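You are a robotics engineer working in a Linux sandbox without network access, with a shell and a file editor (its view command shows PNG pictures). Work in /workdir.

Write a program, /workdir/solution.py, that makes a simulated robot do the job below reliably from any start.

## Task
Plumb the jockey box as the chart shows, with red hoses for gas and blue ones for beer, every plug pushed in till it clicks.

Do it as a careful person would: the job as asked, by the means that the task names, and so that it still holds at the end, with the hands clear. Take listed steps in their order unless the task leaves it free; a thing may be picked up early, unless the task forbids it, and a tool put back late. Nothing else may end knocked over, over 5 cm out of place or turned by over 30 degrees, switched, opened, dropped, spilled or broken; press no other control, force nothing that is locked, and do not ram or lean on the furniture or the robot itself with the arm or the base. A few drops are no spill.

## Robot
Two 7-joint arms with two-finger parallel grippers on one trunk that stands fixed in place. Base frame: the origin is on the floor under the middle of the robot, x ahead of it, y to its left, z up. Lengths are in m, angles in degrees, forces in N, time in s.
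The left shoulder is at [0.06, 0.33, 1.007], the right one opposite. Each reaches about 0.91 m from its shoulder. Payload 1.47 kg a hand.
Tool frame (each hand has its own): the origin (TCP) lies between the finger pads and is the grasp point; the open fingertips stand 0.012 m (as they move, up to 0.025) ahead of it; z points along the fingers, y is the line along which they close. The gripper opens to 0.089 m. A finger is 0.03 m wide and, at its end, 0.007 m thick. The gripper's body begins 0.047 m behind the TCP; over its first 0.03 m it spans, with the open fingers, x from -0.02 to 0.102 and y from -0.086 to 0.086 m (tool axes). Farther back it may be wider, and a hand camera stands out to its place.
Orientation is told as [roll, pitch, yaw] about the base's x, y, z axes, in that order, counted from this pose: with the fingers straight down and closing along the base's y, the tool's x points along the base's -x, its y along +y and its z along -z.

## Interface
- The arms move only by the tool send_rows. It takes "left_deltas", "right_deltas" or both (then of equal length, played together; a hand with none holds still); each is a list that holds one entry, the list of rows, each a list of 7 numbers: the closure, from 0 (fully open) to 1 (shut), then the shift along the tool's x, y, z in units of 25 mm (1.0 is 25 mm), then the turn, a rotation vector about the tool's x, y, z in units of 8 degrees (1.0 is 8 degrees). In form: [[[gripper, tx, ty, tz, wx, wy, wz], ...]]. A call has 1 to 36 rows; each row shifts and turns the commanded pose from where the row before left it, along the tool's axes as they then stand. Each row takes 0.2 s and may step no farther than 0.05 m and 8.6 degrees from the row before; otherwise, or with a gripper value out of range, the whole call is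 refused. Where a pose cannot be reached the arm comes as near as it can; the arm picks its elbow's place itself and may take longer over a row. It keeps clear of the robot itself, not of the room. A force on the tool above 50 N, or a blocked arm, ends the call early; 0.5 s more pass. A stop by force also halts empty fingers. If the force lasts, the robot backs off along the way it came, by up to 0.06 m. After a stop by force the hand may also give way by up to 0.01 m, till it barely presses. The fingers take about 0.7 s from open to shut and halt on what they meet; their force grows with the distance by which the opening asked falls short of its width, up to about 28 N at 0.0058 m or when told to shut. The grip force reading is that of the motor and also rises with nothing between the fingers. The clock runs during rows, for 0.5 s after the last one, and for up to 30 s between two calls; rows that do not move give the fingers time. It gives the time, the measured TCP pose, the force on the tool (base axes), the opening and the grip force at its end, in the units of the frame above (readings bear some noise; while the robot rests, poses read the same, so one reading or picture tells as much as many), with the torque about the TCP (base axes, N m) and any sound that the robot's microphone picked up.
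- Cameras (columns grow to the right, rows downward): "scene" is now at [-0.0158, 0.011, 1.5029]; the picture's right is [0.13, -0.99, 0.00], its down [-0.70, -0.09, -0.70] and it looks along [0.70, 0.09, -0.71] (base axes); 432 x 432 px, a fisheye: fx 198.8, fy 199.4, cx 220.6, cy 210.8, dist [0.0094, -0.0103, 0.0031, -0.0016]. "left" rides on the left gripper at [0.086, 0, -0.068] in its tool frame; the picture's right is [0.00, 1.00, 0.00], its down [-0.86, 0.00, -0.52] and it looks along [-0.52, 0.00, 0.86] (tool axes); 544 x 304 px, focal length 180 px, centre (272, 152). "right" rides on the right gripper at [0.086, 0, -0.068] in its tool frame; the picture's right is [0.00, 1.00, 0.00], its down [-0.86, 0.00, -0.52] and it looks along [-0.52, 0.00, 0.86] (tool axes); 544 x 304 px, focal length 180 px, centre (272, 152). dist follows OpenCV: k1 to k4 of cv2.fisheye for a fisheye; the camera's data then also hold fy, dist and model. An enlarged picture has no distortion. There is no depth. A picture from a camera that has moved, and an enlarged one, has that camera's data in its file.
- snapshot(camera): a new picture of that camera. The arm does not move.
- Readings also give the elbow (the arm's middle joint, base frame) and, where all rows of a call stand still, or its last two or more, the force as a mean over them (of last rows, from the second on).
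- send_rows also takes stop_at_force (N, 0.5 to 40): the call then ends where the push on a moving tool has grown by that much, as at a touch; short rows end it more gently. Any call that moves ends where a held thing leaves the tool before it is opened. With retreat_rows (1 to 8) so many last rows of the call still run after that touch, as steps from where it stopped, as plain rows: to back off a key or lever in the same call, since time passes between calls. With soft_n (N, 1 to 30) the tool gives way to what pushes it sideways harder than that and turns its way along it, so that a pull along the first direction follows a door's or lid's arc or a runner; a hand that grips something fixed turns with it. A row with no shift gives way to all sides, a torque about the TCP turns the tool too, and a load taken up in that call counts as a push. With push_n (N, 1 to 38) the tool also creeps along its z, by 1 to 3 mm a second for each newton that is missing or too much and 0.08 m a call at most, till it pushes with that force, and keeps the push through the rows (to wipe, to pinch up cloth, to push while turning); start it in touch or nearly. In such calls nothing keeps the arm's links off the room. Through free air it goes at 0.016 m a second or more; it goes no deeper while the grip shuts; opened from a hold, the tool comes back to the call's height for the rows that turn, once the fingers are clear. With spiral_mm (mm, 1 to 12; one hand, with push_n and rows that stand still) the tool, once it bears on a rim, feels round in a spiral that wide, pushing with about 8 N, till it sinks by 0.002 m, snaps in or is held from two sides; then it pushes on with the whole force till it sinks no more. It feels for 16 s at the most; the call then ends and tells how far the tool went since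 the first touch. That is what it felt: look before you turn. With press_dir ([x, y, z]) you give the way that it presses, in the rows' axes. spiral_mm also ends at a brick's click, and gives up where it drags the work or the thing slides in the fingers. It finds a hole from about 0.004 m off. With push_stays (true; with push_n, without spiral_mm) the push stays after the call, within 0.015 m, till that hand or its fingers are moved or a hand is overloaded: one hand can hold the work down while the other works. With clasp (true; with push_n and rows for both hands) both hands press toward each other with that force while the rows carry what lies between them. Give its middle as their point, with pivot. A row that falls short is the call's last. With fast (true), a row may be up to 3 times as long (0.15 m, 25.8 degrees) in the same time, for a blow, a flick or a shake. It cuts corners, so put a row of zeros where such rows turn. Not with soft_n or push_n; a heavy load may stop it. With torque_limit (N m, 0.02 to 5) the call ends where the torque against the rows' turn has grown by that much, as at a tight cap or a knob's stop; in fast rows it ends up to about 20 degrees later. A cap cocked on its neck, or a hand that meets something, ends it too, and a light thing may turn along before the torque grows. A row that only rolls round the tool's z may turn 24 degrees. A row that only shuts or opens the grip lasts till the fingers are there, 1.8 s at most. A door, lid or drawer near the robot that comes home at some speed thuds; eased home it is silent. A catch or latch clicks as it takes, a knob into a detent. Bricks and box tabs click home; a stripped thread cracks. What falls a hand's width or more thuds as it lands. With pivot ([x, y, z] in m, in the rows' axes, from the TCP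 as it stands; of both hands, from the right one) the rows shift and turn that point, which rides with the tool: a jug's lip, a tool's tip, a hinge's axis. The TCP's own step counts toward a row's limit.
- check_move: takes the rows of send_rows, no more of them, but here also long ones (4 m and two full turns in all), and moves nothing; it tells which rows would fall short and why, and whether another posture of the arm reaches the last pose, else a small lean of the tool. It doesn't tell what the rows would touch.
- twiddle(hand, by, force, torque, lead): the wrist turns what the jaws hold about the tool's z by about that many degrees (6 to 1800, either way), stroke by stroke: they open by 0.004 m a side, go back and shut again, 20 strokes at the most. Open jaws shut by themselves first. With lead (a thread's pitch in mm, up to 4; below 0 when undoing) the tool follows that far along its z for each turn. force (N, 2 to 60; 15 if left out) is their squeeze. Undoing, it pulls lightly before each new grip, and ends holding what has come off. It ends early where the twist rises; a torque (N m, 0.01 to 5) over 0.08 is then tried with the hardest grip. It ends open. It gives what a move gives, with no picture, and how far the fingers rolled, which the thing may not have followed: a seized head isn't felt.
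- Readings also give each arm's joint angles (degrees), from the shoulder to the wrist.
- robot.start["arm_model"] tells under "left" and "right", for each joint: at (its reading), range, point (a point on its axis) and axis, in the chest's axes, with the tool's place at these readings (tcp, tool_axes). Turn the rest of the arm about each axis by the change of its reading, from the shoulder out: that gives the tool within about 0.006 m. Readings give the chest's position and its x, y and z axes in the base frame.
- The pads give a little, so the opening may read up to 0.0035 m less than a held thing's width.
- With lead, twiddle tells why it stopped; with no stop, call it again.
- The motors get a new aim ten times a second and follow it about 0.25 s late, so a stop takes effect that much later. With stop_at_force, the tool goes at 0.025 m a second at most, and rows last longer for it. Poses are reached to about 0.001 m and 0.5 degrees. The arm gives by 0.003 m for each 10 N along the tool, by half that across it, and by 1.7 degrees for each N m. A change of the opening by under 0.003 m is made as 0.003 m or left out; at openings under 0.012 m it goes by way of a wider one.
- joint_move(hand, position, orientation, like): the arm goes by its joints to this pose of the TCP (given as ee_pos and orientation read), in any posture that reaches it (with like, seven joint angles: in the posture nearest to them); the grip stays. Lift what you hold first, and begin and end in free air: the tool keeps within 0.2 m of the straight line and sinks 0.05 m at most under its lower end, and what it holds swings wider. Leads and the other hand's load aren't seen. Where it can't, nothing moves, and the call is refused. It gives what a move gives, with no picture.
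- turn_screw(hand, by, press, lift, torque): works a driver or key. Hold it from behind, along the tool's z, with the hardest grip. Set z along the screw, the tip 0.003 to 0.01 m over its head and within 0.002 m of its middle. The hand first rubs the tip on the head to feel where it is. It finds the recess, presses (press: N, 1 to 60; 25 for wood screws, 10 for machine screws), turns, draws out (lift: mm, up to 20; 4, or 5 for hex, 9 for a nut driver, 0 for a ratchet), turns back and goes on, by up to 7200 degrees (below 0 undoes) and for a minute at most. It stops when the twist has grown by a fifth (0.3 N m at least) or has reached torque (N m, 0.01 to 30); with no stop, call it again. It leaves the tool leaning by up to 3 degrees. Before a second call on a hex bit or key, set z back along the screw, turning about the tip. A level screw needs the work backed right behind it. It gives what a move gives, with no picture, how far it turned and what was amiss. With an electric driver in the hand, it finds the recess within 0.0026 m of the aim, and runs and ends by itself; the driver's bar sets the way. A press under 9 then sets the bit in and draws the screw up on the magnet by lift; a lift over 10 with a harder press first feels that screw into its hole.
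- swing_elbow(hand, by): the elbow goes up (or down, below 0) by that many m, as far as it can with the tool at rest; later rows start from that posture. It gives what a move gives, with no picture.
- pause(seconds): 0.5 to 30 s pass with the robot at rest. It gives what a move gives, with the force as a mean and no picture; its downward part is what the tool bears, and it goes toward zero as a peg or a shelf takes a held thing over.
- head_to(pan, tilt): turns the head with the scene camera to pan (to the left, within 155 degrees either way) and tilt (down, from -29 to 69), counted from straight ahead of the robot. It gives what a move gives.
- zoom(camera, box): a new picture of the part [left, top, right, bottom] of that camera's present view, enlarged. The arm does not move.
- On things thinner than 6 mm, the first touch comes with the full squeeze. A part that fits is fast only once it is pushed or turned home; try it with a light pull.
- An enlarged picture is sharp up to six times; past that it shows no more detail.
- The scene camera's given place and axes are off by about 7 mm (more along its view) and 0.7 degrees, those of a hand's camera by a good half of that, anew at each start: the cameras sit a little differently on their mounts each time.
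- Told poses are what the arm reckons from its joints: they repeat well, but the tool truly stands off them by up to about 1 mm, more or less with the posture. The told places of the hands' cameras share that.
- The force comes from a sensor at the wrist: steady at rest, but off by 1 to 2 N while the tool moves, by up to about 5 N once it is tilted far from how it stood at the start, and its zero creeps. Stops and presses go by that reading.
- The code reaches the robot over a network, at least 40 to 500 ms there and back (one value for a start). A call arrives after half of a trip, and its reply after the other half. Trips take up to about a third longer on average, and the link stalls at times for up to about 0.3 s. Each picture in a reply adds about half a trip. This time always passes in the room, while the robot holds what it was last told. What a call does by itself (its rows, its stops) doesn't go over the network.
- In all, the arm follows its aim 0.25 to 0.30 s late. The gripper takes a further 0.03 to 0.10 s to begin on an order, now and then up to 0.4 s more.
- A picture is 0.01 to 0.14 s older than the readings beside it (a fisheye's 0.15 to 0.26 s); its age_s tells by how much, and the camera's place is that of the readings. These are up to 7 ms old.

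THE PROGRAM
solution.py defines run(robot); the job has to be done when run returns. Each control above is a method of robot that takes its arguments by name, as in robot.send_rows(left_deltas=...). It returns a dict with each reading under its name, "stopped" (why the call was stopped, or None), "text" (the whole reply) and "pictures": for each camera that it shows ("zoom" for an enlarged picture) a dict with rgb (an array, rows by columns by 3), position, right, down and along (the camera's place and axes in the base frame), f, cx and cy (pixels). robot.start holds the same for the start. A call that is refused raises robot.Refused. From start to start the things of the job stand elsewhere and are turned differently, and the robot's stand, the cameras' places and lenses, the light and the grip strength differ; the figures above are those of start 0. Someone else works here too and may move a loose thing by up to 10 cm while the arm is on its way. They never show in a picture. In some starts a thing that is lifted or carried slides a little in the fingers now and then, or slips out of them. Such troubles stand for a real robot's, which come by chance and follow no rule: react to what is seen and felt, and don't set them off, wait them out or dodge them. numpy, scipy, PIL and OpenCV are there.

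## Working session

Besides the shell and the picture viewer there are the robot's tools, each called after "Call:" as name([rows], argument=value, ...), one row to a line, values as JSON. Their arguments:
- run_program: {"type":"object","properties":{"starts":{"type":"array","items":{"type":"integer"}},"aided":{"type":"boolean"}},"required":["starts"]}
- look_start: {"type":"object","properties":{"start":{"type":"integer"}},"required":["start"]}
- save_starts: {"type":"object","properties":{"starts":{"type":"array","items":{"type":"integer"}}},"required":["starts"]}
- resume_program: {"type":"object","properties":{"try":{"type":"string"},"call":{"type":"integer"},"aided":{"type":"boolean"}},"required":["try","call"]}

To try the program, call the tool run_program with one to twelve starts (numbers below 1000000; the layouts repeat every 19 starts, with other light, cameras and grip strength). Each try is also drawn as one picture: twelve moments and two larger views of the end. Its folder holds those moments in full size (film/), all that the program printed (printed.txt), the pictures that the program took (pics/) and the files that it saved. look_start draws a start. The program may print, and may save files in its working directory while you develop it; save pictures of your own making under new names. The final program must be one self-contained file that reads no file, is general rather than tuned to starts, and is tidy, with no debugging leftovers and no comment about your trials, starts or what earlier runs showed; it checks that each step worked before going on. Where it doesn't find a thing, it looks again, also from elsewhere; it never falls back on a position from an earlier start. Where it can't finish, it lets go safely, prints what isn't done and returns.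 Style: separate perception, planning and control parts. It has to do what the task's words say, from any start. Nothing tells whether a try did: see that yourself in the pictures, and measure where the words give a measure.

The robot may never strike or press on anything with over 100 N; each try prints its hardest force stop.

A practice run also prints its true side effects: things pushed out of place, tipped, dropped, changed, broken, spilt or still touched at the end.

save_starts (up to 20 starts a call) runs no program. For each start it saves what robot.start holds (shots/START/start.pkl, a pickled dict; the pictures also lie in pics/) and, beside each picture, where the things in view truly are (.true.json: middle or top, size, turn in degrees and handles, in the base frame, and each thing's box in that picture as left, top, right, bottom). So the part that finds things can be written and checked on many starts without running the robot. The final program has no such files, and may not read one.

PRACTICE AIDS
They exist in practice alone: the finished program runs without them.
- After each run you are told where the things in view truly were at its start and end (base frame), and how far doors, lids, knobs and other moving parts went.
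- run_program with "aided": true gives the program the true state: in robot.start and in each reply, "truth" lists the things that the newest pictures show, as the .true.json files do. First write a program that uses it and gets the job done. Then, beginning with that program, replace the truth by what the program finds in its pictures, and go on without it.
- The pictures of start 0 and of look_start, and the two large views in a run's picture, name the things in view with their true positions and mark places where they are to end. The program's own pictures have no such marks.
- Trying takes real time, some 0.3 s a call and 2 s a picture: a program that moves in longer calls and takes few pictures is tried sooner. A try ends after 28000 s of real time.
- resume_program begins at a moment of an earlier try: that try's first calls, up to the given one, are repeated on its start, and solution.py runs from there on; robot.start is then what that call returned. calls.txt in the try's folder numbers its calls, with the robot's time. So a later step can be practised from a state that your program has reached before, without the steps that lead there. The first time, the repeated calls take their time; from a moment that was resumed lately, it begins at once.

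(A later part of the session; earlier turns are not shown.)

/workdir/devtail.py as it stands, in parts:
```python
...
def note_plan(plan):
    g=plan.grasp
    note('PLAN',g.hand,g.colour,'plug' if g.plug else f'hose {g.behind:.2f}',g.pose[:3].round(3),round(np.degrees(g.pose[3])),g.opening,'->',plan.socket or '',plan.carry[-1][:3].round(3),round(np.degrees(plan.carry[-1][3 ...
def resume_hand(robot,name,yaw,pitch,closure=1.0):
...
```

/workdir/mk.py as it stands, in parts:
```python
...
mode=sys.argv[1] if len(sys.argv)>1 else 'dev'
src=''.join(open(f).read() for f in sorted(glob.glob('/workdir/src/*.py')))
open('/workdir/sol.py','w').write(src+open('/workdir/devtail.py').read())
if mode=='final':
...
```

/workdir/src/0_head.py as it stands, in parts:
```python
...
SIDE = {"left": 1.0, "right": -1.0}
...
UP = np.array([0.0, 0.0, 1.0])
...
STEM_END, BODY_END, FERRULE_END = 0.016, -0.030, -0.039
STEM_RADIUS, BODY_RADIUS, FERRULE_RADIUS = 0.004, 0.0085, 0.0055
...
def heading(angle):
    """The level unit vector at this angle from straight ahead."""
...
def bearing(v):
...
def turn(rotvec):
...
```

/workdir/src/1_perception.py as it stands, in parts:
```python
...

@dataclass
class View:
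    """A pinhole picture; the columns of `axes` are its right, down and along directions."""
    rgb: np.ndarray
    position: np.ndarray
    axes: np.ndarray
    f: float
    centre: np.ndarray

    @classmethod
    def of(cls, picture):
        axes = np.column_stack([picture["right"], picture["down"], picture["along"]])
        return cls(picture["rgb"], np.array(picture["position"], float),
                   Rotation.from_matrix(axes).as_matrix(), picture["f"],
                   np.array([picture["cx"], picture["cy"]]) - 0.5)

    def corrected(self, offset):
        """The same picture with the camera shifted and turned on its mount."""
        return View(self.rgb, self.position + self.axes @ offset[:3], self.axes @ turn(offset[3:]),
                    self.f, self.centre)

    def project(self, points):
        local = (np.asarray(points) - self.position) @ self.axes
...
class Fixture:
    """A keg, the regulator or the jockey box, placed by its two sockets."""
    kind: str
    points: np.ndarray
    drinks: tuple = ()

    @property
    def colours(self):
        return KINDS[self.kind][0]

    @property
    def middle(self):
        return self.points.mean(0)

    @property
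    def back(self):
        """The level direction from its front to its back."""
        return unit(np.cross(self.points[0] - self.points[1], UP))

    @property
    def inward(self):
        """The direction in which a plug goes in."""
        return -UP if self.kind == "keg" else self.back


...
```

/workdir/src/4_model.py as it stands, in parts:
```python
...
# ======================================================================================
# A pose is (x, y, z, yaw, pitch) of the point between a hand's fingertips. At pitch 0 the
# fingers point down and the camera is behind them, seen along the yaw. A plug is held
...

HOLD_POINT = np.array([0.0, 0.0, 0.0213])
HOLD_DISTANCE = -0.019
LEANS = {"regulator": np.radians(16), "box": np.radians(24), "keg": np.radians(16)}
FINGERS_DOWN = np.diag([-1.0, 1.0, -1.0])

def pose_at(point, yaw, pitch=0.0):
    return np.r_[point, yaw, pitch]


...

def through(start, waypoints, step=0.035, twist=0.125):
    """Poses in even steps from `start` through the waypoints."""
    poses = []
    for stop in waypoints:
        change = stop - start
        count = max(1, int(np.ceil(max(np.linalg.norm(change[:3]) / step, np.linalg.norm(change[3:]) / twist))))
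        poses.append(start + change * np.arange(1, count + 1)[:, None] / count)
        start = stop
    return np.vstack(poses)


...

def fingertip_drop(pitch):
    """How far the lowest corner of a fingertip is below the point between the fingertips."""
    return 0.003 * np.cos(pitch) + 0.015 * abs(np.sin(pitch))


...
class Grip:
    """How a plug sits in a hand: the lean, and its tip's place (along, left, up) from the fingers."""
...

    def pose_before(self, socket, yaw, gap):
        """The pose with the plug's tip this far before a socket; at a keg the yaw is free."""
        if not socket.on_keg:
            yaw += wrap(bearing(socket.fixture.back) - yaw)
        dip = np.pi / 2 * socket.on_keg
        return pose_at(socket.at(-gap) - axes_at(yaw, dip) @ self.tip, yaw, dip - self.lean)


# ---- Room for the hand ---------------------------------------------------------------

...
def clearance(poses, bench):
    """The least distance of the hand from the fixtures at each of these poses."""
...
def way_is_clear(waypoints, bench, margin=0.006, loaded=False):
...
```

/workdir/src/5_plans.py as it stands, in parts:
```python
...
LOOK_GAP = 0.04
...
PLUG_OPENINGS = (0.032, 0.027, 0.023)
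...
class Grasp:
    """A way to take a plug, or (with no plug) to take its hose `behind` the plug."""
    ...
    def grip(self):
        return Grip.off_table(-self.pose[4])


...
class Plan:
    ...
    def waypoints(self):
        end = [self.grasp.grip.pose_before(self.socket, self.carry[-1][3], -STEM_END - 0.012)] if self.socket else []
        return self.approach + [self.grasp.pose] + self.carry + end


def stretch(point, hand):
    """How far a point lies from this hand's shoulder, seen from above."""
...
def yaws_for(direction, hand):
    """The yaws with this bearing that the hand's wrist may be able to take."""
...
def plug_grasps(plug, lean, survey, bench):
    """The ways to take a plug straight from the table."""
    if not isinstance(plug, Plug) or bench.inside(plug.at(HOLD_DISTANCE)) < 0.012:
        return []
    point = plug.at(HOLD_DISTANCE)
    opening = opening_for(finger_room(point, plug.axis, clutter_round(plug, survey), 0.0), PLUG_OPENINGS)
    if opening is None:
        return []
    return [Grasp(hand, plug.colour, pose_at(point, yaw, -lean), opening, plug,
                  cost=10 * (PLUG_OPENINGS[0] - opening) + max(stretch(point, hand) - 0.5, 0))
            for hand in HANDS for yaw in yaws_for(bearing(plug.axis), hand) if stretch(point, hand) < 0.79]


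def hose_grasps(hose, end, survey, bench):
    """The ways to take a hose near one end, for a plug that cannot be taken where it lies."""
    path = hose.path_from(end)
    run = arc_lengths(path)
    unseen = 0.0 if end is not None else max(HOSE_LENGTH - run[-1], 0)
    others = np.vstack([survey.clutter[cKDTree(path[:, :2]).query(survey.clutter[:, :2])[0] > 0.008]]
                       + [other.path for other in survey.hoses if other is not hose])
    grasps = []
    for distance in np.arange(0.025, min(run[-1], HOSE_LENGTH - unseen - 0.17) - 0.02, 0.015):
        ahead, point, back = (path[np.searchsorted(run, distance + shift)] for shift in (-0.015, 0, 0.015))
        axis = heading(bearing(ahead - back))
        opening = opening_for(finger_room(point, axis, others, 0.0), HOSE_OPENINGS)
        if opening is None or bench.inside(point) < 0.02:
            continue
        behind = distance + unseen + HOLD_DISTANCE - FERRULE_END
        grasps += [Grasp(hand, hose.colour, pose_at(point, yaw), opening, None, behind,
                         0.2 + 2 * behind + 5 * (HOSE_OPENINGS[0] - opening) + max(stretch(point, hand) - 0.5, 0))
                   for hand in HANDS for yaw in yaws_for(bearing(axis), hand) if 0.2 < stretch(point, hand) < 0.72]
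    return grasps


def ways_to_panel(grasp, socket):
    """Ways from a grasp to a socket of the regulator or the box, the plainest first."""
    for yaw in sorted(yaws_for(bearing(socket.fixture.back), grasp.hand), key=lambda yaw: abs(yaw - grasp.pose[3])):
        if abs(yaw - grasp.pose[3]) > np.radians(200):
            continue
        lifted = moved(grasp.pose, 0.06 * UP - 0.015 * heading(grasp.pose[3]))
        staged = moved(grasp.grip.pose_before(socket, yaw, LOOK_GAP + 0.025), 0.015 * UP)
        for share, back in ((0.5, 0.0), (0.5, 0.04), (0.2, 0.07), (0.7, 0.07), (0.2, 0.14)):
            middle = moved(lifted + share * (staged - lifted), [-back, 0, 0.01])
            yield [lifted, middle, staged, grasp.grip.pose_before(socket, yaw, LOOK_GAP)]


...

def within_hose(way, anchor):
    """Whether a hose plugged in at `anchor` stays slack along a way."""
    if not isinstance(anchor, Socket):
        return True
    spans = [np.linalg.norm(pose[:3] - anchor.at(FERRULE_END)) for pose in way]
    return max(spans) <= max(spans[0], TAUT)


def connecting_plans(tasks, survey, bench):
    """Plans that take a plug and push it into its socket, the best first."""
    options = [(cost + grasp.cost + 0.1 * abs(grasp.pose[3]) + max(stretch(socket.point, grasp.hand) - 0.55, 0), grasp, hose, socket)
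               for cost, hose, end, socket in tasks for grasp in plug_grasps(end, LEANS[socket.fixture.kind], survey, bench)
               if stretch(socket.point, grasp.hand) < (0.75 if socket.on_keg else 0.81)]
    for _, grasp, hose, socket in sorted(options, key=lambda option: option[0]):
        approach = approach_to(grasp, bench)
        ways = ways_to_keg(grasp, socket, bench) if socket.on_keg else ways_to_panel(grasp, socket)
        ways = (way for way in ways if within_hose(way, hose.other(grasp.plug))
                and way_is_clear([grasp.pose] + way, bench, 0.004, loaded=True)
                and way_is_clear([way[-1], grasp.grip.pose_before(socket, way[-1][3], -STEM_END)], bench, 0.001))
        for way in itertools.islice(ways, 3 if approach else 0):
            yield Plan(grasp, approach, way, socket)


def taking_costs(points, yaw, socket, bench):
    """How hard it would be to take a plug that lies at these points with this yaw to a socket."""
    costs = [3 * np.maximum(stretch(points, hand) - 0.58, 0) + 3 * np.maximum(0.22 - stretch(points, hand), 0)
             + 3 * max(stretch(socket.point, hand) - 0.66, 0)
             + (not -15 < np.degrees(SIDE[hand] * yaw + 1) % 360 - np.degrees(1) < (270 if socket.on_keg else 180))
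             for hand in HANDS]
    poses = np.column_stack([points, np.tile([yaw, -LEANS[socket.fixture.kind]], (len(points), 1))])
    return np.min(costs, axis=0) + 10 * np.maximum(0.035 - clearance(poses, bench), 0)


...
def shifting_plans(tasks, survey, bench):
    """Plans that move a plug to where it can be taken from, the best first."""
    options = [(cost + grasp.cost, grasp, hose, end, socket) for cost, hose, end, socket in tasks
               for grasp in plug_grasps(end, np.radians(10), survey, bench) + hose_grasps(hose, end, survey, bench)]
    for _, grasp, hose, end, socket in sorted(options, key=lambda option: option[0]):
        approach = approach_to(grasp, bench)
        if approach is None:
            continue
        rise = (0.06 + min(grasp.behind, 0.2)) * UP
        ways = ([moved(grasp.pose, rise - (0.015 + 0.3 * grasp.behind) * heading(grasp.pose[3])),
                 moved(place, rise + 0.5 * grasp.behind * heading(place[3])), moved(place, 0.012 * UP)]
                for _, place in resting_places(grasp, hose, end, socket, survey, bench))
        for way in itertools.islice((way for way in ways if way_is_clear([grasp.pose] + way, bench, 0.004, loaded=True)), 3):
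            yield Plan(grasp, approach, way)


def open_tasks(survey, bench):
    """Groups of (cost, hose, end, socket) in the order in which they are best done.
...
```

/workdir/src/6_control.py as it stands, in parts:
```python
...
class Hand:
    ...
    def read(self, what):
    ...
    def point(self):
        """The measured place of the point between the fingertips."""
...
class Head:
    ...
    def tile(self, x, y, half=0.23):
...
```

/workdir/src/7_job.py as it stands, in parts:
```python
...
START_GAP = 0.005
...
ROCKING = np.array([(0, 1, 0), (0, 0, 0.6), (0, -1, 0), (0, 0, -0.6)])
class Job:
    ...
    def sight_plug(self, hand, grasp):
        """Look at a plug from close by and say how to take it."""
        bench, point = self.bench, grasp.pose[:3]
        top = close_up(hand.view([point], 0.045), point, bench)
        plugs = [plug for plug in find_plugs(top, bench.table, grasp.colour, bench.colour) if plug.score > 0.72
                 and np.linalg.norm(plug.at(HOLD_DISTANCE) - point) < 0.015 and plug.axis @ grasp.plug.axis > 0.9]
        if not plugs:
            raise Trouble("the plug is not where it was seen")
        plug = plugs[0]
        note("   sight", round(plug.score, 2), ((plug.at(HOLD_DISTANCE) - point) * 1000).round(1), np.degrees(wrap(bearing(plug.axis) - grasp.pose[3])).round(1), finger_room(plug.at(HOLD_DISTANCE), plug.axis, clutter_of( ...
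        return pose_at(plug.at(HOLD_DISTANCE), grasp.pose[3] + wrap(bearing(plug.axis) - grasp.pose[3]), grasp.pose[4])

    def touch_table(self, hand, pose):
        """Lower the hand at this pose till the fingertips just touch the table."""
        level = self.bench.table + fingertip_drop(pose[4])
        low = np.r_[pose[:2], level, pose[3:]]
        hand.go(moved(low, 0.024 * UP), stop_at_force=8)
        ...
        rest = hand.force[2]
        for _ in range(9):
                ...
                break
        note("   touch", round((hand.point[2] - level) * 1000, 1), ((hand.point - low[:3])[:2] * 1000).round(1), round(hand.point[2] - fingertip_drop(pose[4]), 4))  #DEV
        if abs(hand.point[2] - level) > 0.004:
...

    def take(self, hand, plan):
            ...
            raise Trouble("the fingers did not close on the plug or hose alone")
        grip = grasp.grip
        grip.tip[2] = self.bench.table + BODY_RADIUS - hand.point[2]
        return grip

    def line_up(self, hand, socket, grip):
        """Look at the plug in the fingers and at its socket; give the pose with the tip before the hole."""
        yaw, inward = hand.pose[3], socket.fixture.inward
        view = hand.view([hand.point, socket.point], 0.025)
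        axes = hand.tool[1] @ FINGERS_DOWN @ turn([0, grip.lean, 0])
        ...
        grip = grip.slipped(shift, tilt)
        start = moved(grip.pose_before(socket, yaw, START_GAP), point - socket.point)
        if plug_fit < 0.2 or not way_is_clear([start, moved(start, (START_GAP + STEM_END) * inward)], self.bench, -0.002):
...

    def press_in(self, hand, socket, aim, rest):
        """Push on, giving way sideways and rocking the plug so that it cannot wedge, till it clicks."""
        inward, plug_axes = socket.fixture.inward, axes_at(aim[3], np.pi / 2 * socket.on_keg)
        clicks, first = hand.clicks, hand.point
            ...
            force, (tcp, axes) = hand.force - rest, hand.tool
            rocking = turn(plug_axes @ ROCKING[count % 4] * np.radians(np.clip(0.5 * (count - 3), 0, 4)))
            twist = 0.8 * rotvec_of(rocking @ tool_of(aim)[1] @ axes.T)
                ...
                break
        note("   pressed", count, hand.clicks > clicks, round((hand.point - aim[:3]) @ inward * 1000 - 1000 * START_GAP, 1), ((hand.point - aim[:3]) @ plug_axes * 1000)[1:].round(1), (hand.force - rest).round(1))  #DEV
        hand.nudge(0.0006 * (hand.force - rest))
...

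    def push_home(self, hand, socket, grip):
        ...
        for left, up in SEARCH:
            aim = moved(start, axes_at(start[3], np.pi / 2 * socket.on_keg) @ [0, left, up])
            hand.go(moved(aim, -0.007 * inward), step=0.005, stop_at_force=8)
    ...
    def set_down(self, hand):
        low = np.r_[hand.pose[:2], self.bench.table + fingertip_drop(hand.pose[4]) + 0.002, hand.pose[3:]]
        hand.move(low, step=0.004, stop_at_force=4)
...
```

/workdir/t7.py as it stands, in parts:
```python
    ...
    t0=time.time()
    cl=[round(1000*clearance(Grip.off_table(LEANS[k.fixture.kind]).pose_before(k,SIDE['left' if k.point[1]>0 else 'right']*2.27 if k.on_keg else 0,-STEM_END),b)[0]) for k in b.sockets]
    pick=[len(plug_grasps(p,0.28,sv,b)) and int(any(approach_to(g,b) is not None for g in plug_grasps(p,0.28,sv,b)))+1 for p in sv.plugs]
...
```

View /workdir/v/a.png

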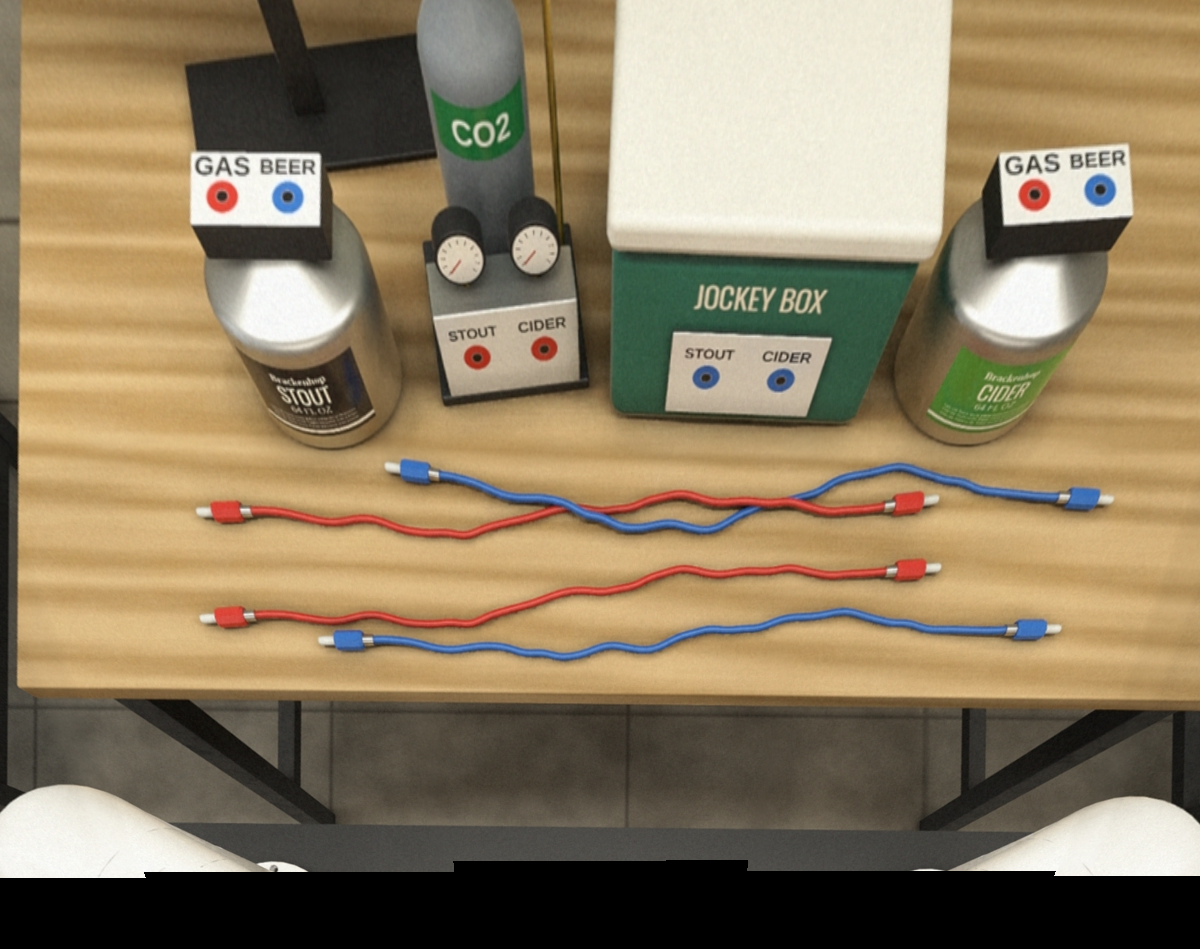

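```bash
cd /workdir && cat > ed.py <<'E'
def sub(f,a,b,n=1):
    s=open(f).read(); assert s.count(a)==n,(f,a,s.count(a)); open(f,'w').write(s.replace(a,b))
def cut(f,a,z,b):
    s=open(f).read(); i=s.index(a); j=s.index(z,i) if z else len(s); open(f,'w').write(s[:i]+b+s[j:])
H,P,O,B,M,L,C,J=['/workdir/src/'+n for n in ('0_head.py','1_perception.py','2_hoses.py','3_bench.py','4_model.py','5_plans.py','6_control.py','7_job.py')]
E
python - <<'E'
from ed import *
cut(M,'# A pose is','HOLD_POINT =','''# A pose is (x, y, z, yaw, pitch, roll) of the point between a hand's fingertips. At pitch 0
# the fingers point down and the camera is behind them, seen along the yaw. A plug is held
# across the fingers with its tip pointing away from the camera. The hand leans back from
# the plug, most of all for the tall box, to keep the gripper's body off the panel, and it
# rolls about the plug where something stands close beside it.

''')
cut(M,'def pose_at','def through','''def pose_at(point, yaw, pitch=0.0, roll=0.0):
    return np.r_[point, yaw, pitch, roll]


def moved(pose, shift):
    return pose + np.r_[shift, 0, 0, 0]


def axes_at(yaw, pitch, roll=0.0):
    return Rotation.from_euler("yxz", np.stack(np.broadcast_arrays(pitch, roll, yaw), -1)).as_matrix()


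def tool_of(pose):
    """The TCP and the tool's axes for a pose, or for many."""
    axes = axes_at(*pose[..., 3:].T) @ FINGERS_DOWN
    return pose[..., :3] - axes @ HOLD_POINT, axes


def plug_axes(pose, socket):
    """The directions (along, left, up) of a plug that a hand at this pose holds before a socket."""
    return axes_at(pose[3], np.pi / 2 * socket.on_keg, pose[5])


''')
cut(M,'def fingertip_drop','@dataclass\nclass Grip','''def fingertip_drop(pose, opening):
    """How far the lowest corner of a fingertip is below the point between the fingertips."""
    return 0.003 * np.cos(pose[4]) + 0.015 * abs(np.sin(pose[4])) + (opening / 2 + 0.007) * abs(np.sin(pose[5]))


''')
cut(M,'''    @classmethod
    def off_table''','''    @property
    def middle''','''    @classmethod
    def at(cls, pose, height):
        """The grip on a lying plug when the hand is at this pose, so high over the table."""
        return cls(-pose[4], np.array([STEM_END - HOLD_DISTANCE, 0.0, BODY_RADIUS - height]))

''')
cut(M,'    def pose_before','# ---- Room for the hand','''    def pose_before(self, socket, like, gap):
        """The pose with the plug's tip this far before a socket, turned about the plug `like` another."""
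        pose = pose_at(socket.at(-gap), like[3], np.pi / 2 * socket.on_keg - self.lean, like[5])
        return moved(pose, -plug_axes(pose, socket) @ self.tip)


''')
sub(L,'''        return Grip.off_table(-self.pose[4])''','''        return Grip.at(self.pose, fingertip_drop(self.pose, self.opening))''')
sub(L,'self.carry[-1][3], -STEM_END - 0.012)','self.carry[-1], -STEM_END - 0.012)')
cut(L,'''    return [Grasp(hand, plug.colour''','def hose_grasps','''    ways = [(0.0, opening)] + [(roll, min(opening, 0.027)) for roll in (-0.16, 0.16) if lean < LEANS["box"]]
    return [Grasp(hand, plug.colour, pose_at(point, yaw, -lean, roll), opening, plug,
                  cost=10 * (PLUG_OPENINGS[0] - opening) + abs(roll) + max(stretch(point, hand) - 0.5, 0))
            for hand in HANDS for yaw in yaws_for(bearing(plug.axis), hand) for roll, opening in ways
            if stretch(point, hand) < 0.79]


''')
cut(L,'def ways_to_panel','def within_hose','''def lifted(grasp, rise, back):
    """The pose to which a hand rises from a grasp, drawing back along the hose and coming upright."""
    away = np.tan(grasp.pose[5]) * heading(grasp.pose[3] - np.pi / 2)
    return pose_at(grasp.pose[:3] + rise * (UP + 2 * away) - back * heading(grasp.pose[3]), *grasp.pose[3:5])


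def has_room_at(socket, grip, like, bench):
    return way_is_clear([grip.pose_before(socket, like, gap) for gap in (LOOK_GAP, -STEM_END)], bench, 0.004)


def ways_to_panel(grasp, socket, bench):
    """Ways from a grasp to a socket of the regulator or the box, the plainest first."""
    first = lifted(grasp, 0.06, 0.015)
    for yaw, roll in itertools.product(yaws_for(bearing(socket.fixture.back), grasp.hand), (0, -0.25, 0.25, -0.5, 0.5)):
        like = pose_at(socket.point, yaw, 0, roll)
        if abs(yaw - grasp.pose[3]) < np.radians(200) and has_room_at(socket, grasp.grip, like, bench):
            staged = moved(grasp.grip.pose_before(socket, like, LOOK_GAP + 0.025), 0.015 * UP)
            for share, back in ((0.5, 0.0), (0.5, 0.04), (0.2, 0.07), (0.7, 0.07), (0.2, 0.14)):
                middle = moved(first + share * (staged - first), [-back, 0, 0.01])
                yield [first, middle, staged, grasp.grip.pose_before(socket, like, LOOK_GAP)]


def ways_to_keg(grasp, socket, bench):
    """Ways from a grasp to a socket on a keg, with the hand coming from the keg's outer side."""
    first = lifted(grasp, 0.12, 0.03)
    for angle in (120, 105, 135, 90, 150, 75, 170):
        like = pose_at(socket.point, SIDE[grasp.hand] * np.radians(angle))
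        if abs(like[3] - grasp.pose[3]) < np.radians(200) and has_room_at(socket, grasp.grip, like, bench):
            over = grasp.grip.pose_before(socket, like, LOOK_GAP)
            for back in (0.1, 0.17):
                middle = (first + over) / 2
                middle[0], middle[2] = min(middle[0], over[0] - back), over[2] + 0.03
                yield [first, middle, moved(over, [-0.03, 0, 0.03]), over]


''')
sub(L,'''        ways = ways_to_keg(grasp, socket, bench) if socket.on_keg else ways_to_panel(grasp, socket)
''','''        ways = (ways_to_keg if socket.on_keg else ways_to_panel)(grasp, socket, bench)
''')
sub(L,'''                and way_is_clear([grasp.pose] + way, bench, 0.004, loaded=True)
                and way_is_clear([way[-1], grasp.grip.pose_before(socket, way[-1][3], -STEM_END)], bench, 0.001))
''','''                and way_is_clear([grasp.pose] + way, bench, 0.004, loaded=True))
''')
sub(L,'np.tile([yaw, -LEANS[socket.fixture.kind]]','np.tile([yaw, -LEANS[socket.fixture.kind], 0]')
sub(L,'''        rise = (0.06 + min(grasp.behind, 0.2)) * UP
        ways = ([moved(grasp.pose, rise - (0.015 + 0.3 * grasp.behind) * heading(grasp.pose[3])),
                 moved(place, rise + 0.5''','''        rise = 0.05 + min(grasp.behind, 0.2)
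        ways = ([lifted(grasp, rise, 0.015 + 0.3 * grasp.behind),
                 moved(place, rise * UP + 0.5''')
sub(J,'grasp.pose[3]), grasp.pose[4])','grasp.pose[3]), *grasp.pose[4:])')
sub(J,'level = self.bench.table + fingertip_drop(pose[4])','level = self.bench.table + fingertip_drop(pose, hand.read("width"))')
sub(J,', round(hand.point[2] - fingertip_drop(pose[4]), 4))',')')
sub(J,'''        grip = grasp.grip
        grip.tip[2] = self.bench.table + BODY_RADIUS - hand.point[2]
        return grip
''','''        return Grip.at(pose, hand.point[2] - self.bench.table)
''')
sub(J,'''        yaw, inward = hand.pose[3], socket.fixture.inward
''','''        inward = socket.fixture.inward
''')
sub(J,'grip.pose_before(socket, yaw, START_GAP)','grip.pose_before(socket, hand.pose, START_GAP)')
sub(J,'inward, plug_axes = socket.fixture.inward, axes_at(aim[3], np.pi / 2 * socket.on_keg)','inward, frame = socket.fixture.inward, plug_axes(aim, socket)')
sub(J,'turn(plug_axes @ ROCKING','turn(frame @ ROCKING')
sub(J,'@ plug_axes * 1000','@ frame * 1000')
sub(J,'axes_at(start[3], np.pi / 2 * socket.on_keg) @ [0, left, up]','plug_axes(start, socket) @ [0, left, up]')
sub(J,'fingertip_drop(hand.pose[4]) + 0.002','fingertip_drop(hand.pose, 0) + 0.002')
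sub('devtail.py',"round(np.degrees(g.pose[3])),g.opening","np.degrees(g.pose[[3,5]]).round(),g.opening")
sub('devtail.py',"round(np.degrees(plan.carry[-1][3])))","np.degrees(plan.carry[-1][[3,5]]).round())")
sub('t7.py',"    cl=[round(1000*clearance(Grip.off_table(LEANS[k.fixture.kind]).pose_before(k,SIDE['left' if k.point[1]>0 else 'right']*2.27 if k.on_keg else 0,-STEM_END),b)[0]) for k in b.sockets]","    cl=[next(([round(np.degrees(w[-1][5]))] for p in connecting_plans([t for t in open_tasks(sv,b)[0] if t[3] is k],sv,b) for w in [p.carry]),None) for k in b.sockets if not k.on_keg]")
E
python mk.py dev && python t7.py 2>&1 | cut -c1-200
```

```text
3 [[0], [0], [0], [0]] [1, 2, 2, 0, 2, 2, 2, 2] 0.1 PLAN left red plug [0.519 0.282 0.748] [70.  0.] 0.032 -> the red cider socket of the regulator [0.529 0.112 0.791] [-0.  0.]
0.1660909652709961
PLAN left red plug [0.519 0.282 0.748] [70.  0.] 0.032 ->  [0.4   0.275 0.76 ] [90.  0.]
4 [[0], [0], [0], [0]] [1, 2, 2, 2, 2, 1, 2, 2] 0.1 PLAN right blue plug [ 0.428 -0.554  0.748] [-101.    0.] 0.032 -> the blue stout socket of the box [ 0.422 -0.151  0.8  ] [-1.  0.]
5 [[0], [0], [0], [0]] [2, 2, 0, 0, 0, 2, 2, 2] 0.0 PLAN left red plug [0.493 0.437 0.748] [80.  0.] 0.032 -> the red cider socket of the regulator [0.527 0.115 0.791] [3. 0.]
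6 [[0], [0], [0], [0]] [2, 2, 2, 2, 1, 2, 2, 2] 0.1 PLAN left red plug [0.463 0.373 0.748] [97.  0.] 0.032 -> the red cider socket of the regulator [0.513 0.111 0.791] [-0.  0.]
7 [[0], [0], [0], [0]] [0, 0, 2, 2, 2, 2, 2, 2] 0.1 PLAN left red plug [0.476 0.491 0.748] [91.  0.] 0.032 -> the red cider socket of the regulator [0.559 0.192 0.791] [-7.  0.]
8 [[0], [0], [0], [0]] [0, 2, 2, 2, 0, 2, 2, 2] 0.1 PLAN left red plug [0.394 0.313 0.748] [91.  0.] 0.032 -> the red cider socket of the regulator [0.4   0.102 0.791] [-0.  0.]
9 [[0], [0], [0], [0]] [2, 1, 2, 2, 2, 2, 2, 2] 0.1 PLAN left red plug [0.389 0.348 0.748] [91.  0.] 0.032 -> the red cider socket of the regulator [0.429 0.067 0.791] [3. 0.]
10 [[0], [0], [0], [0]] [1, 2, 0, 0, 2, 2, 2, 0] 0.1 PLAN right blue plug [ 0.276 -0.43   0.748] [-89.   0.] 0.032 -> the blue stout socket of the box [ 0.415 -0.175  0.8  ] [-2.  0.]
11 [[0], [0], [0], [0]] [0, 2, 0, 1, 2, 2, 2, 2] 0.1 PLAN left red plug [0.337 0.373 0.748] [85.  0.] 0.032 -> the red cider socket of the regulator [0.42  0.117 0.791] [-1.  0.]
12 [[0], [0], [0], [0]] [2, 2, 2, 1, 2, 2, 2, 2] 0.1 PLAN left red plug [0.365 0.345 0.748] [97.  0.] 0.032 -> the red cider socket of the regulator [0.546 0.17  0.791] [-4.  0.]
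13 [[0], [0], [0], [0]] [2, 2, 2, 1, 2, 2, 2, 2] 0.1 PLAN left red plug [0.325 0.348 0.748] [91.  0.] 0.032 -> the red cider socket of the regulator [ 0.422 -0.001  0.791] [7. 0.]
14 [[0], [0], [0], [0]] [2, 0, 2, 1, 1, 2, 2, 1] 0.1 PLAN left red plug [0.373 0.405 0.748] [91.  0.] 0.032 -> the red cider socket of the regulator [0.468 0.182 0.791] [1. 0.]
15 [[0], [0], [0], [0]] [0, 2, 2, 2, 2, 2, 2, 0] 0.0 PLAN left red plug [0.358 0.296 0.748] [94.  0.] 0.032 -> the red cider socket of the regulator [0.45  0.024 0.791] [-0.  0.]
16 [[0], [0], [0], [0]] [2, 2, 1, 2, 2, 0, 2, 2] 0.1 PLAN left red plug [0.477 0.415 0.748] [82.  0.] 0.032 -> the red cider socket of the regulator [0.543 0.152 0.791] [5. 0.]
17 [[0], [0], [0], [0]] [1, 2, 2, 2, 2, 2, 2, 2] 0.1 PLAN left red plug [0.382 0.498 0.748] [86.  0.] 0.032 -> the red cider socket of the regulator [0.481 0.189 0.791] [-10.   0.]
18 [[0], [0], [0], [0]] [0, 1, 2, 2, 2, 2, 0, 2] 0.1 PLAN right blue plug [ 0.349 -0.285  0.748] [-91.   0.] 0.032 -> the blue stout socket of the box [0.467 0.04  0.8  ] [-2.  0.]
0 [[0], [0], [0], [0]] [2, 0, 2, 2, 0, 2, 2, 2] 0.0 PLAN left red plug [0.601 0.471 0.748] [93.  0.] 0.032 -> the red cider socket of the regulator [0.652 0.209 0.791] [-4.  0.]
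1 [[0], [0], [0], [0]] [2, 2, 2, 1, 2, 1, 0, 2] 0.1 PLAN left red plug [0.437 0.481 0.748] [91. -9.] 0.027 -> the red cider socket of the regulator [0.462 0.222 0.794] [-4.  0.]
2 [[0], [-14], [0], [0]] [2, 2, 2, 2, 0, 2, 2, 2] 0.1 PLAN right blue plug [ 0.501 -0.475  0.748] [-93.   0.] 0.032 -> the blue stout socket of the box [ 0.502 -0.095  0.8  ] [-2.  0.]
```

Call:
run_program(starts=[60,59,50,43])

```text
start 60: the program ran to its end; ended at 1049 s after 567 calls; force stops 0; side effects: none; picture: runs/022_start60/film.png
truly, at the start (base frame, m): blue hose middle [0.45, -0.151, 0.746]; blue hose plug middle [0.383, 0.187, 0.748], turned -166.0 degrees; blue hose plug middle [0.518, -0.488, 0.748], turned 10.0 degrees; red hose middle [0.48, -0.036, 0.749]; red hose plug middle [0.523, 0.29, 0.749], turned -113.0 degrees; red hose plug middle [0.54, -0.37, 0.748], turned -149.0 degrees; blue hose middle [0.466, 0.008, 0.744]; blue hose plug middle [0.463, 0.354, 0.748], turned -173.0 degrees; blue hose plug middle [0.467, -0.337, 0.748], turned -172.0 degrees; red hose middle [0.505, 0.041, 0.744]; red hose plug middle [0.508, 0.381, 0.748], turned 167.0 degrees; red hose plug middle [0.516, -0.301, 0.749], turned 6.0 degrees
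truly, at the end (base frame, m): blue hose middle [0.534, -0.171, 0.839]; blue hose plug middle [0.596, -0.111, 0.8], turned -96.0 degrees; blue hose plug middle [0.615, -0.351, 0.917], turned -165.0 degrees; red hose middle [0.507, -0.079, 0.86]; red hose plug middle [0.54, 0.135, 0.792], turned -98.0 degrees; red hose plug middle [0.615, -0.299, 0.917], turned 165.0 degrees; blue hose middle [0.537, 0.113, 0.83]; blue hose plug middle [0.656, 0.297, 0.917], turned -15.0 degrees; blue hose plug middle [0.602, -0.041, 0.8], turned 113.0 degrees; red hose middle [0.495, 0.347, 0.873]; red hose plug middle [0.552, 0.199, 0.792], turned -80.0 degrees; red hose plug middle [0.664, 0.349, 0.917], turned 74.0 degrees
the left hand was stopped on its way; trying again
the left hand was stopped on its way; trying again
the left hand was stopped on its way; trying again
not done: []

start 59: the program ran to its end; ended at 953 s after 579 calls; force stops 0; side effects: none; picture: runs/022_start59/film.png
truly, at the start (base frame, m): blue hose middle [0.357, -0.087, 0.744]; blue hose plug middle [0.347, 0.259, 0.748], turned 180.0 degrees; blue hose plug middle [0.365, -0.432, 0.748], turned 177.0 degrees; red hose middle [0.396, 0.034, 0.744]; red hose plug middle [0.369, 0.379, 0.748], turned -178.0 degrees; red hose plug middle [0.424, -0.31, 0.748], turned -178.0 degrees; blue hose middle [0.496, -0.144, 0.746]; blue hose plug middle [0.518, 0.194, 0.748], turned -91.0 degrees; blue hose plug middle [0.497, -0.482, 0.748], turned -155.0 degrees; red hose middle [0.478, 0.038, 0.746]; red hose plug middle [0.475, 0.383, 0.748], turned -166.0 degrees; red hose plug middle [0.491, -0.307, 0.748], turned -154.0 degrees; twin gas regulator middle [0.677,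 0.102, 0.873], turned -82.0 degrees
truly, at the end (base frame, m): blue hose middle [0.317, -0.157, 0.635]; blue hose plug middle [0.25, -0.158, 0.327], turned -25.0 degrees; blue hose plug middle [0.557, -0.163, 0.8], turned 171.0 degrees; red hose middle [0.461, 0.217, 0.886]; red hose plug middle [0.615, 0.306, 0.917], turned -15.0 degrees; red hose plug middle [0.582, 0.121, 0.792], turned -91.0 degrees; blue hose middle [0.465, 0.096, 0.837]; blue hose plug middle [0.615, 0.254, 0.917], turned -105.0 degrees; blue hose plug middle [0.559, -0.093, 0.8], turned -154.0 degrees; red hose middle [0.437, 0.073, 0.78]; red hose plug middle [0.591, 0.058, 0.792], turned -80.0 degrees; red hose plug middle [0.366, -0.177, 0.752], turned -44.0 degrees
the plug has slipped in the fingers; trying again
the plug is not where it was seen; trying again
the plug is not where it was seen; trying again
the right hand was stopped on its way; trying again
the plug is not where it was seen; trying again
the plug is not where it was seen; trying again
the right hand was stopped on its way; trying again
the right hand was stopped on its way; trying again
the right hand was stopped on its way; trying again
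the right hand was stopped on its way; trying again
not done: ['the red cider socket of the keg', 'the blue cider socket of the keg']

start 50: the program ran to its end; ended at 488 s after 282 calls; force stops 0; side effects: none; picture: runs/022_start50/film.png
truly, at the start (base frame, m): blue hose middle [0.417, 0.048, 0.746]; blue hose plug middle [0.437, 0.394, 0.748], turned -124.0 degrees; blue hose plug middle [0.392, -0.297, 0.748], turned -172.0 degrees; red hose middle [0.423, 0.016, 0.744]; red hose plug middle [0.38, 0.357, 0.748], turned -163.0 degrees; red hose plug middle [0.464, -0.325, 0.748], turned -167.0 degrees; blue hose middle [0.502, 0.105, 0.744]; blue hose plug middle [0.503, 0.451, 0.748], turned 178.0 degrees; blue hose plug middle [0.5, -0.24, 0.748], turned 175.0 degrees; red hose middle [0.617, 0.197, 0.744]; red hose plug middle [0.657, 0.534, 0.748], turned 93.0 degrees; red hose plug middle [0.589, -0.143, 0.748], turned 173.0 degrees
truly, at the end (base frame, m): blue hose middle [0.538, -0.119, 0.827]; blue hose plug middle [0.651, -0.069, 0.8], turned -20.0 degrees; blue hose plug middle [0.507, -0.339, 0.754], turned -61.0 degrees; red hose middle [0.54, -0.034, 0.855]; red hose plug middle [0.634, 0.168, 0.792], turned -27.0 degrees; red hose plug middle [0.663, -0.247, 0.917], turned -120.0 degrees; blue hose middle [0.552, 0.188, 0.853]; blue hose plug middle [0.665, 0.354, 0.92], turned -60.0 degrees; blue hose plug middle [0.654, 0.001, 0.8], turned -134.0 degrees; red hose middle [0.617, 0.197, 0.744]; red hose plug middle [0.657, 0.534, 0.748], turned 130.0 degrees; red hose plug middle [0.589, -0.143, 0.748], turned 173.0 degrees
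not done: ['the red stout socket of the regulator', 'the blue cider socket of the keg', 'the red stout socket of the keg']

start 43: the program ran to its end; ended at 913 s after 479 calls; force stops 0; side effects: none; picture: runs/022_start43/film.png
truly, at the start (base frame, m): blue hose middle [0.424, -0.164, 0.744]; blue hose plug middle [0.359, 0.172, 0.748], turned -158.0 degrees; blue hose plug middle [0.492, -0.5, 0.748], turned -162.0 degrees; red hose middle [0.441, 0.119, 0.747]; red hose plug middle [0.496, 0.457, 0.748], turned 166.0 degrees; red hose plug middle [0.353, -0.204, 0.749], turned -124.0 degrees; blue hose middle [0.504, -0.123, 0.744]; blue hose plug middle [0.459, 0.216, 0.748], turned 132.0 degrees; blue hose plug middle [0.579, -0.459, 0.748], turned 25.0 degrees; red hose middle [0.45, -0.032, 0.748]; red hose plug middle [0.483, 0.291, 0.748], turned -180.0 degrees; red hose plug middle [0.259, -0.249, 0.707], turned -140.0 degrees; small stout keg middle [0.606, 0.34, 0.823], turned -90.0 degrees; twin gas regulator middle [0.685, 0.161, 0.873], turned -87.0 degrees
truly, at the end (base frame, m): blue hose middle [0.471, -0.189, 0.827]; blue hose plug middle [0.561, -0.116, 0.8], turned -68.0 degrees; blue hose plug middle [0.275, -0.19, 0.733], turned -116.0 degrees; red hose middle [0.526, -0.069, 0.858]; red hose plug middle [0.597, 0.124, 0.792], turned 49.0 degrees; red hose plug middle [0.648, -0.292, 0.917], turned -30.0 degrees; blue hose middle [0.555, -0.194, 0.902]; blue hose plug middle [0.559, -0.046, 0.8], turned -75.0 degrees; blue hose plug middle [0.655, -0.343, 0.917], turned -30.0 degrees; red hose middle [0.508, -0.076, 0.848]; red hose plug middle [0.593, 0.188, 0.792], turned 178.0 degrees; red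 hose plug middle [0.409, -0.252, 0.754], turned -62.0 degrees
the plug is not where it was seen; trying again
the plug is not where it was seen; trying again
the plug is not where it was seen; trying again
the plug is not where it was seen; trying again
not done: ['the red stout socket of the keg', 'the blue stout socket of the keg']
```

```bash
cd /workdir; cat > sm.py <<'E'
import sys,re,glob
# short summary of logs
for d in sys.argv[1:]:
    d=glob.glob(f'/workdir/runs/{int(d):03d}_*')[0]
    print('==',d[-14:]); out=''
    for l in open(d+'/log.txt'):
        l=l.rstrip()
        if l.startswith('SURVEY'):
            m=re.match(r'SURVEY (\d+) call (\d*) (\{.*?\})',l); c=list(eval(m[3].replace('inf','999')).values())
            out+=f'\n S{m[1]}@{m[2]} c{c[0]:.0f},{c[1]:.0f}'+(' NONE' if 'none' in l else '')
        elif l.startswith('PLAN'):
            l=l.replace(' socket of the','').replace('the ',''); l=re.sub(r'\s+',' ',l).replace('[ ','[').replace(' ]',']')
            l=re.sub(r'(\d\.\d\d)\d',r'\1',l); l=re.sub(r' 0\.\d+\] \[',' / ',l)
            out+=' '+l[5:]
        elif l.startswith('   mouth'): out+=' m'+l.split()[-1]
        elif l.startswith('   pressed'): out+=' P'+' '.join(l.split()[1:4]).replace('True','+').replace('False','-')+re.sub(r'\s+',' ',re.findall(r'\[.*?\]',l)[0])
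        elif l.startswith('   ring'):
            t=l.split('plug')[1]; out+=' r'+l.split()[1]+' h'+re.sub(r'\s+',' ',t).strip()
        elif l.startswith('   check'): out+=' x'
        elif not l.startswith(('   ','table','{')): out+=' !!'+l[:150]
    print(out)
E
python sm.py 22 23 24 25
```

```text
== ns/022_start43

 S1@64 c73,148 left red plug [0.49 0.44 / 80. 0.] 0.03 -> red cider regulator [0.53 0.12 / 3. 0.] r0.88 h0.32 [ 0.4 0.1 -1.9] 1.2 m4.6 P4 + 15.4[-0.4 -0.6]
 S2@104 c68,142 left blue plug [0.30 0.15 / 118. 0.] 0.03 -> blue cider box [0.49 -0.11 / 2. 0.] r0.7 h0.28 [ 0.1 -0.4 -2.6] -4.1 m5.1 P6 + 16.4[-0.6 -1.1]
 S3@146 c68,54 left red plug [0.48 0.28 / 97. 0.] 0.03 -> red stout regulator [0.52 0.18 / 3. 0.] r0.89 h0.33 [ 0.2 -0.5 -2. ] -1.1 m4.9 P5 + 16.0[-0.8 -0.4]
 S4@187 c27,51 NONE left blue plug [0.45 0.20 / 88. 0.] 0.03 -> blue stout box [0.49 -0.04 / 2. 0.] r0.77 h0.28 [ 1.9 -0.2 -2.5] 1.2 m4.8 P6 + 16.9[-0.5 -1.1]
 S5@228 c18,3 NONE right red plug [0.37 -0.24 / -88. 0.] 0.02 -> red cider keg [0.64 -0.29 / -120. 0.] r0.89 h0.33 [ 0.3 -0.7 -1.1] 2.6 m4.7 P6 + 16.6[-0.2 -1. ]
 S6@269 c999,5 right blue plug [0.51 -0.51 / -77. 0.] 0.03 -> [0.4 -0.12 / -242. 0.] x
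 S7@300 c999,3 right blue plug [0.37 -0.14 / -239. 0.] 0.03 -> blue cider keg [0.65 -0.34 / -120. 0.] !!TROUBLE the plug is not where it was seen
 S8@320 c999,2 right blue plug [0.37 -0.14 / -239. 0.] 0.03 -> blue cider keg [0.65 -0.34 / -120. 0.] !!TROUBLE the plug is not where it was seen
 S9@340 c999,2 right blue plug [0.61 -0.50 / -78. 0.] 0.03 -> [0.57 -0.52 / -78. 0.]
 S10@371 c999,2 right blue plug [0.57 -0.52 / -78. 0.] 0.03 -> blue cider keg [0.65 -0.34 / -120. 0.] r0.87 h0.32 [ 0.4 -0.6 -0.3] -2.9 m4.0 P5 + 15.4[-0.2 -0. ]
 S11@412 c999,999 x x x x x x x x x right red plug [0.41 -0.25 / -202. 0.] 0.03 -> [0.4 -0.15 / -202. 0.] !!TROUBLE the plug is not where it was seen
 S12@441 c999,999 x x x x x x x x x right red plug [0.41 -0.25 / -202. 0.] 0.03 -> [0.4 -0.15 / -202. 0.] !!TROUBLE the plug is not where it was seen
 S13@470 c999,999
 S14@480 c999,999Traceback (most recent call last):
  File "/workdir/sm.py", line 4, in <module>
    d=glob.glob(f'/workdir/runs/{int(d):03d}_*')[0]
      ~~~~~~~~~~~~~~~~~~~~~~~~~~~~~~~~~~~~~~~~~~^^^
IndexError: list index out of range
```

```bash
cd /workdir && sed -i "s#    d=glob.glob(f'/workdir/runs/{int(d):03d}_\*')\[0\]#    d=sorted(glob.glob(f'/workdir/runs/*_start{d}'))[-1]#" sm.py && python sm.py 60 59 50
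```

```text
== ns/022_start60

 S1@67 c26,41 left red plug [0.51 0.28 / 70. 0.] 0.03 -> red cider regulator [0.52 0.11 / 0. 0.] r0.86 h0.31 [ 4.1 -1.4 -1.8] -1.2 m5.6 P5 + 16.8[-0. -0.1]
 S2@107 c22,41 right blue plug [0.46 -0.32 / -88. 0.] 0.03 -> blue stout box [0.53 -0.03 / -5. 0.] r0.87 h0.26 [-0.5 -1.3 -1.2] 0.0 m5.9 P5 + 18.4[-0. -0.9]
 S3@147 c22,40 left blue plug [0.35 0.16 / 120. 0.] 0.03 -> blue cider box [0.53 -0.10 / -5. 0.] r0.68 h0.26 [ 0.6 -1.6 -0.2] -1.7 m4.9 P5 + 15.8[0. 0.2]
 S4@187 c23,15 left red plug [0.50 0.37 / 81. 0.] 0.03 -> red stout regulator [0.52 0.18 / 0. 0.] r0.89 h0.34 [ 0.6 -1.6 0.2] 1.2 m4.6 P5 + 14.2[-0.3 -0.2]
 S5@227 c19,6 left blue plug [0.43 0.36 / 65. 0.] 0.03 -> blue stout keg [0.65 0.29 / 120. 0.] r0.85 h0.32 [ 0.8 -0.1 -1.1] -1.2 m4.3 P6 + 15.4[-0.1 -0.4]
 S6@269 c19,999 left red hose 0.43 [0.42 0.01 / -58. 0.] 0.02 -> [0.52 0.13 / 107. 0.] !!TROUBLE the left hand was stopped on its way
 S7@299 c44,999 NONE right red hose 0.24 [0.42 -0.03 / -54. 0.] 0.02 -> [0.39 0.06 / -94. 0.]
 S8@328 c132,999 right red hose 0.04 [0.36 -0.09 / -60. 0.] 0.02 -> [0.45 -0.05 / -100. 0.]
 S9@356 c134,999 left red plug [0.49 -0.24 / -42. 0.] 0.03 -> red stout keg [0.66 0.34 / 120. 0.] r0.89 h0.34 [-0. 0.5 -2.2] 0.3 m5.4 P6 + 17.2[-0.3 -1.3]
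 S10@398 c999,999 left red hose 0.42 [0.41 0.03 / -41. 0.] 0.02 -> [0.41 0.13 / 89. 0.] !!TROUBLE the left hand was stopped on its way
 S11@429 c999,999 left red hose 0.39 [0.42 0.01 / -34. 0.] 0.02 -> [0.51 0.16 / 96. 0.] !!TROUBLE the left hand was stopped on its way
 S12@458 c999,999 right blue plug [0.49 -0.48 / -73. 0.] 0.03 -> blue cider keg [0.61 -0.35 / -120. 0.] r0.89 h0.36 [-0.1 -0.5 -0.2] -0.3 m5.9 P5 + 17.7[ 0. -1.5]
 S13@499 c999,0 left red hose 0.13 [0.42 0.00 / -23. 0.] 0.02 -> [0.40 0.07 / -23. 0.]
 S14@528 c999,0 right red plug [0.52 0.01 / -22. 0.] 0.03 -> red cider keg [0.61 -0.3 / -150. 0.] r0.84 h0.31 [-0. 0.2 0.3] 3.2 m4.7 P5 + 16.3[-0.6 -0.7]
 S15@568 c0,0
== ns/022_start59

 S1@64 c255,252 right blue plug [0.49 -0.47 / -93. 0.] 0.03 -> blue stout box [0.49 -0.09 / -2. 0.] r0.69 h0.27 [ 0.5 -1. -0.9] 1.2 m5.5 P5 + 17.7[-0.6 -0.6]
 S2@104 c32,221 left red plug [0.47 0.37 / 93. 0.] 0.03 -> red cider regulator [0.52 0.04 / 8. -14.] r0.87 h0.35 [-0.3 0.8 -1. ] 0.6 m5.8 P6 + 18.5[ 0. -1.4]
 S3@144 c35,221 right red plug [0.42 -0.30 / -85. 0.] 0.03 -> red stout regulator [0.51 0.11 / 8. 0.] r0.78 h0.33 [ 0.3 -0.7 -0.4] 1.7 m5.2 P5 + 16.7[-0.7 -0.8]
 S4@184 c4,217 right blue plug [0.36 -0.42 / -88. 0.] 0.03 -> blue cider box [0.49 -0.16 / -2. 0.] r0.78 h0.29 [-0. -0.9 -1. ] 0.2 m5.8 P5 + 18.1[-0.6 -1.1]
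 S5@224 c5,107 NONE left blue plug [0.48 0.15 / 51. 0.] 0.03 -> blue stout keg [0.61 0.25 / 120. 0.] r0.83 h0.2 [0.2 0.5 1. ] -2.6 !!TROUBLE the plug has slipped in the fingers
 S6@256 c7,999 NONE right red hose 0.06 [0.41 -0.13 / -63. 0.] 0.02 -> [0.39 -0.19 / -63. 0.]
 S7@284 c252,22 NONE right red plug [0.43 -0.24 / -60. 0.] 0.03 -> red cider keg [0.62 -0.33 / -120. 0.] !!TROUBLE the plug is not where it was seen
 S8@304 c251,18 NONE right red plug [0.43 -0.24 / -60. 0.] 0.03 -> red cider keg [0.62 -0.33 / -120. 0.] !!TROUBLE the plug is not where it was seen
 S9@324 c252,18 NONE left blue plug [0.50 0.15 / -12. 0.] 0.02 -> blue stout keg [0.61 0.25 / 120. 0.] r0.86 h0.35 [0.6 0.7 0.7] 0.6 m5.1 P5 + 16.6[ 0.1 -0.5]
 S10@365 c104,999 NONE left red plug [0.34 0.47 / 73. 0.] 0.03 -> [0.37 0.15 / 168. 0.]
 S11@395 c36,999 NONE left red plug [0.35 0.20 / 70. 0.] 0.03 -> red stout keg [0.61 0.30 / 120. 0.] r0.89 h0.35 [0.4 0.7 1. ] 3.4 m4.4 P5 + 16.3[ 0.1 -0.6]
 S12@435 c999,999 NONE right red hose 0.06 [0.38 -0.11 / -101. 0.] 0.02 -> [0.43 -0.16 / -101. 0.] !!TROUBLE the right hand was stopped on its way
 S13@456 c999,999 NONE right red plug [0.36 -0.17 / -103. 0.] 0.02 -> red cider keg [0.62 -0.33 / -120. 0.] !!TROUBLE the plug is not where it was seen
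 S14@476 c999,999 NONE right red plug [0.36 -0.17 / -103. 0.] 0.02 -> red cider keg [0.62 -0.33 / -120. 0.] !!TROUBLE the plug is not where it was seen
 S15@496 c999,999 NONE right red hose 0.06 [0.37 -0.11 / -95. 0.] 0.02 -> [0.43 -0.19 / -95. 0.] !!TROUBLE the right hand was stopped on its way
 S16@517 c999,999 NONE right red hose 0.06 [0.38 -0.11 / -99. 0.] 0.02 -> [0.43 -0.16 / -99. 0.] !!TROUBLE the right hand was stopped on its way
 S17@538 c999,999 NONE right red hose 0.08 [0.38 -0.09 / -99. 0.] 0.02 -> [0.43 -0.17 / -99. 0.] !!TROUBLE the right hand was stopped on its way
 S18@559 c999,999 NONE right red hose 0.08 [0.38 -0.09 / -103. 0.] 0.02 -> [0.44 -0.15 / -103. 0.] !!TROUBLE the right hand was stopped on its way
 S19@580 c999,999 NONE
== ns/022_start50

 S1@67 c244,258 left red plug [0.37 0.34 / 97. 0.] 0.03 -> red cider regulator [0.56 0.17 / -3. 0.] r0.87 h0.34 [ 0.3 -0.5 -0.1] 1.7 m7.0 P8 + 15.9[0.3 0.4]
 S2@110 c140,153 right blue plug [0.49 -0.23 / -91. 0.] 0.03 -> blue stout box [0.58 0.00 / -3. 0.] r0.8 h0.28 [ 0.3 -0.5 -0.7] 0.0 m5.6 P5 + 18.0[-0.3 -0.6]
 S3@150 c68,40 left blue plug [0.43 0.38 / 96. 0.] 0.03 -> blue cider box [0.58 -0.06 / -3. 0.] r0.79 h0.27 [ 1.1 -0.6 -0.5] 0.5 m5.5 P5 + 17.6[ 0.1 -0.8]
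 S4@191 c68,28 right red plug [0.46 -0.32 / -80. 0.] 0.03 -> red cider keg [0.66 -0.24 / -120. 0.] r0.92 h0.34 [-0.2 -0.4 0.4] 0.2 m4.8 P6 + 16.7[ 0.1 -0.8]
 S5@232 c999,30 left blue plug [0.51 0.55 / 81. 0.] 0.03 -> blue stout keg [0.66 0.35 / 120. 0.] r0.82 h0.35 [ 0.4 0.7 -0.3] 1.1 m5.1 P6 + 17.2[ 1.1 -1. ]
 S6@273 c999,999
 S7@283 c999,999
```

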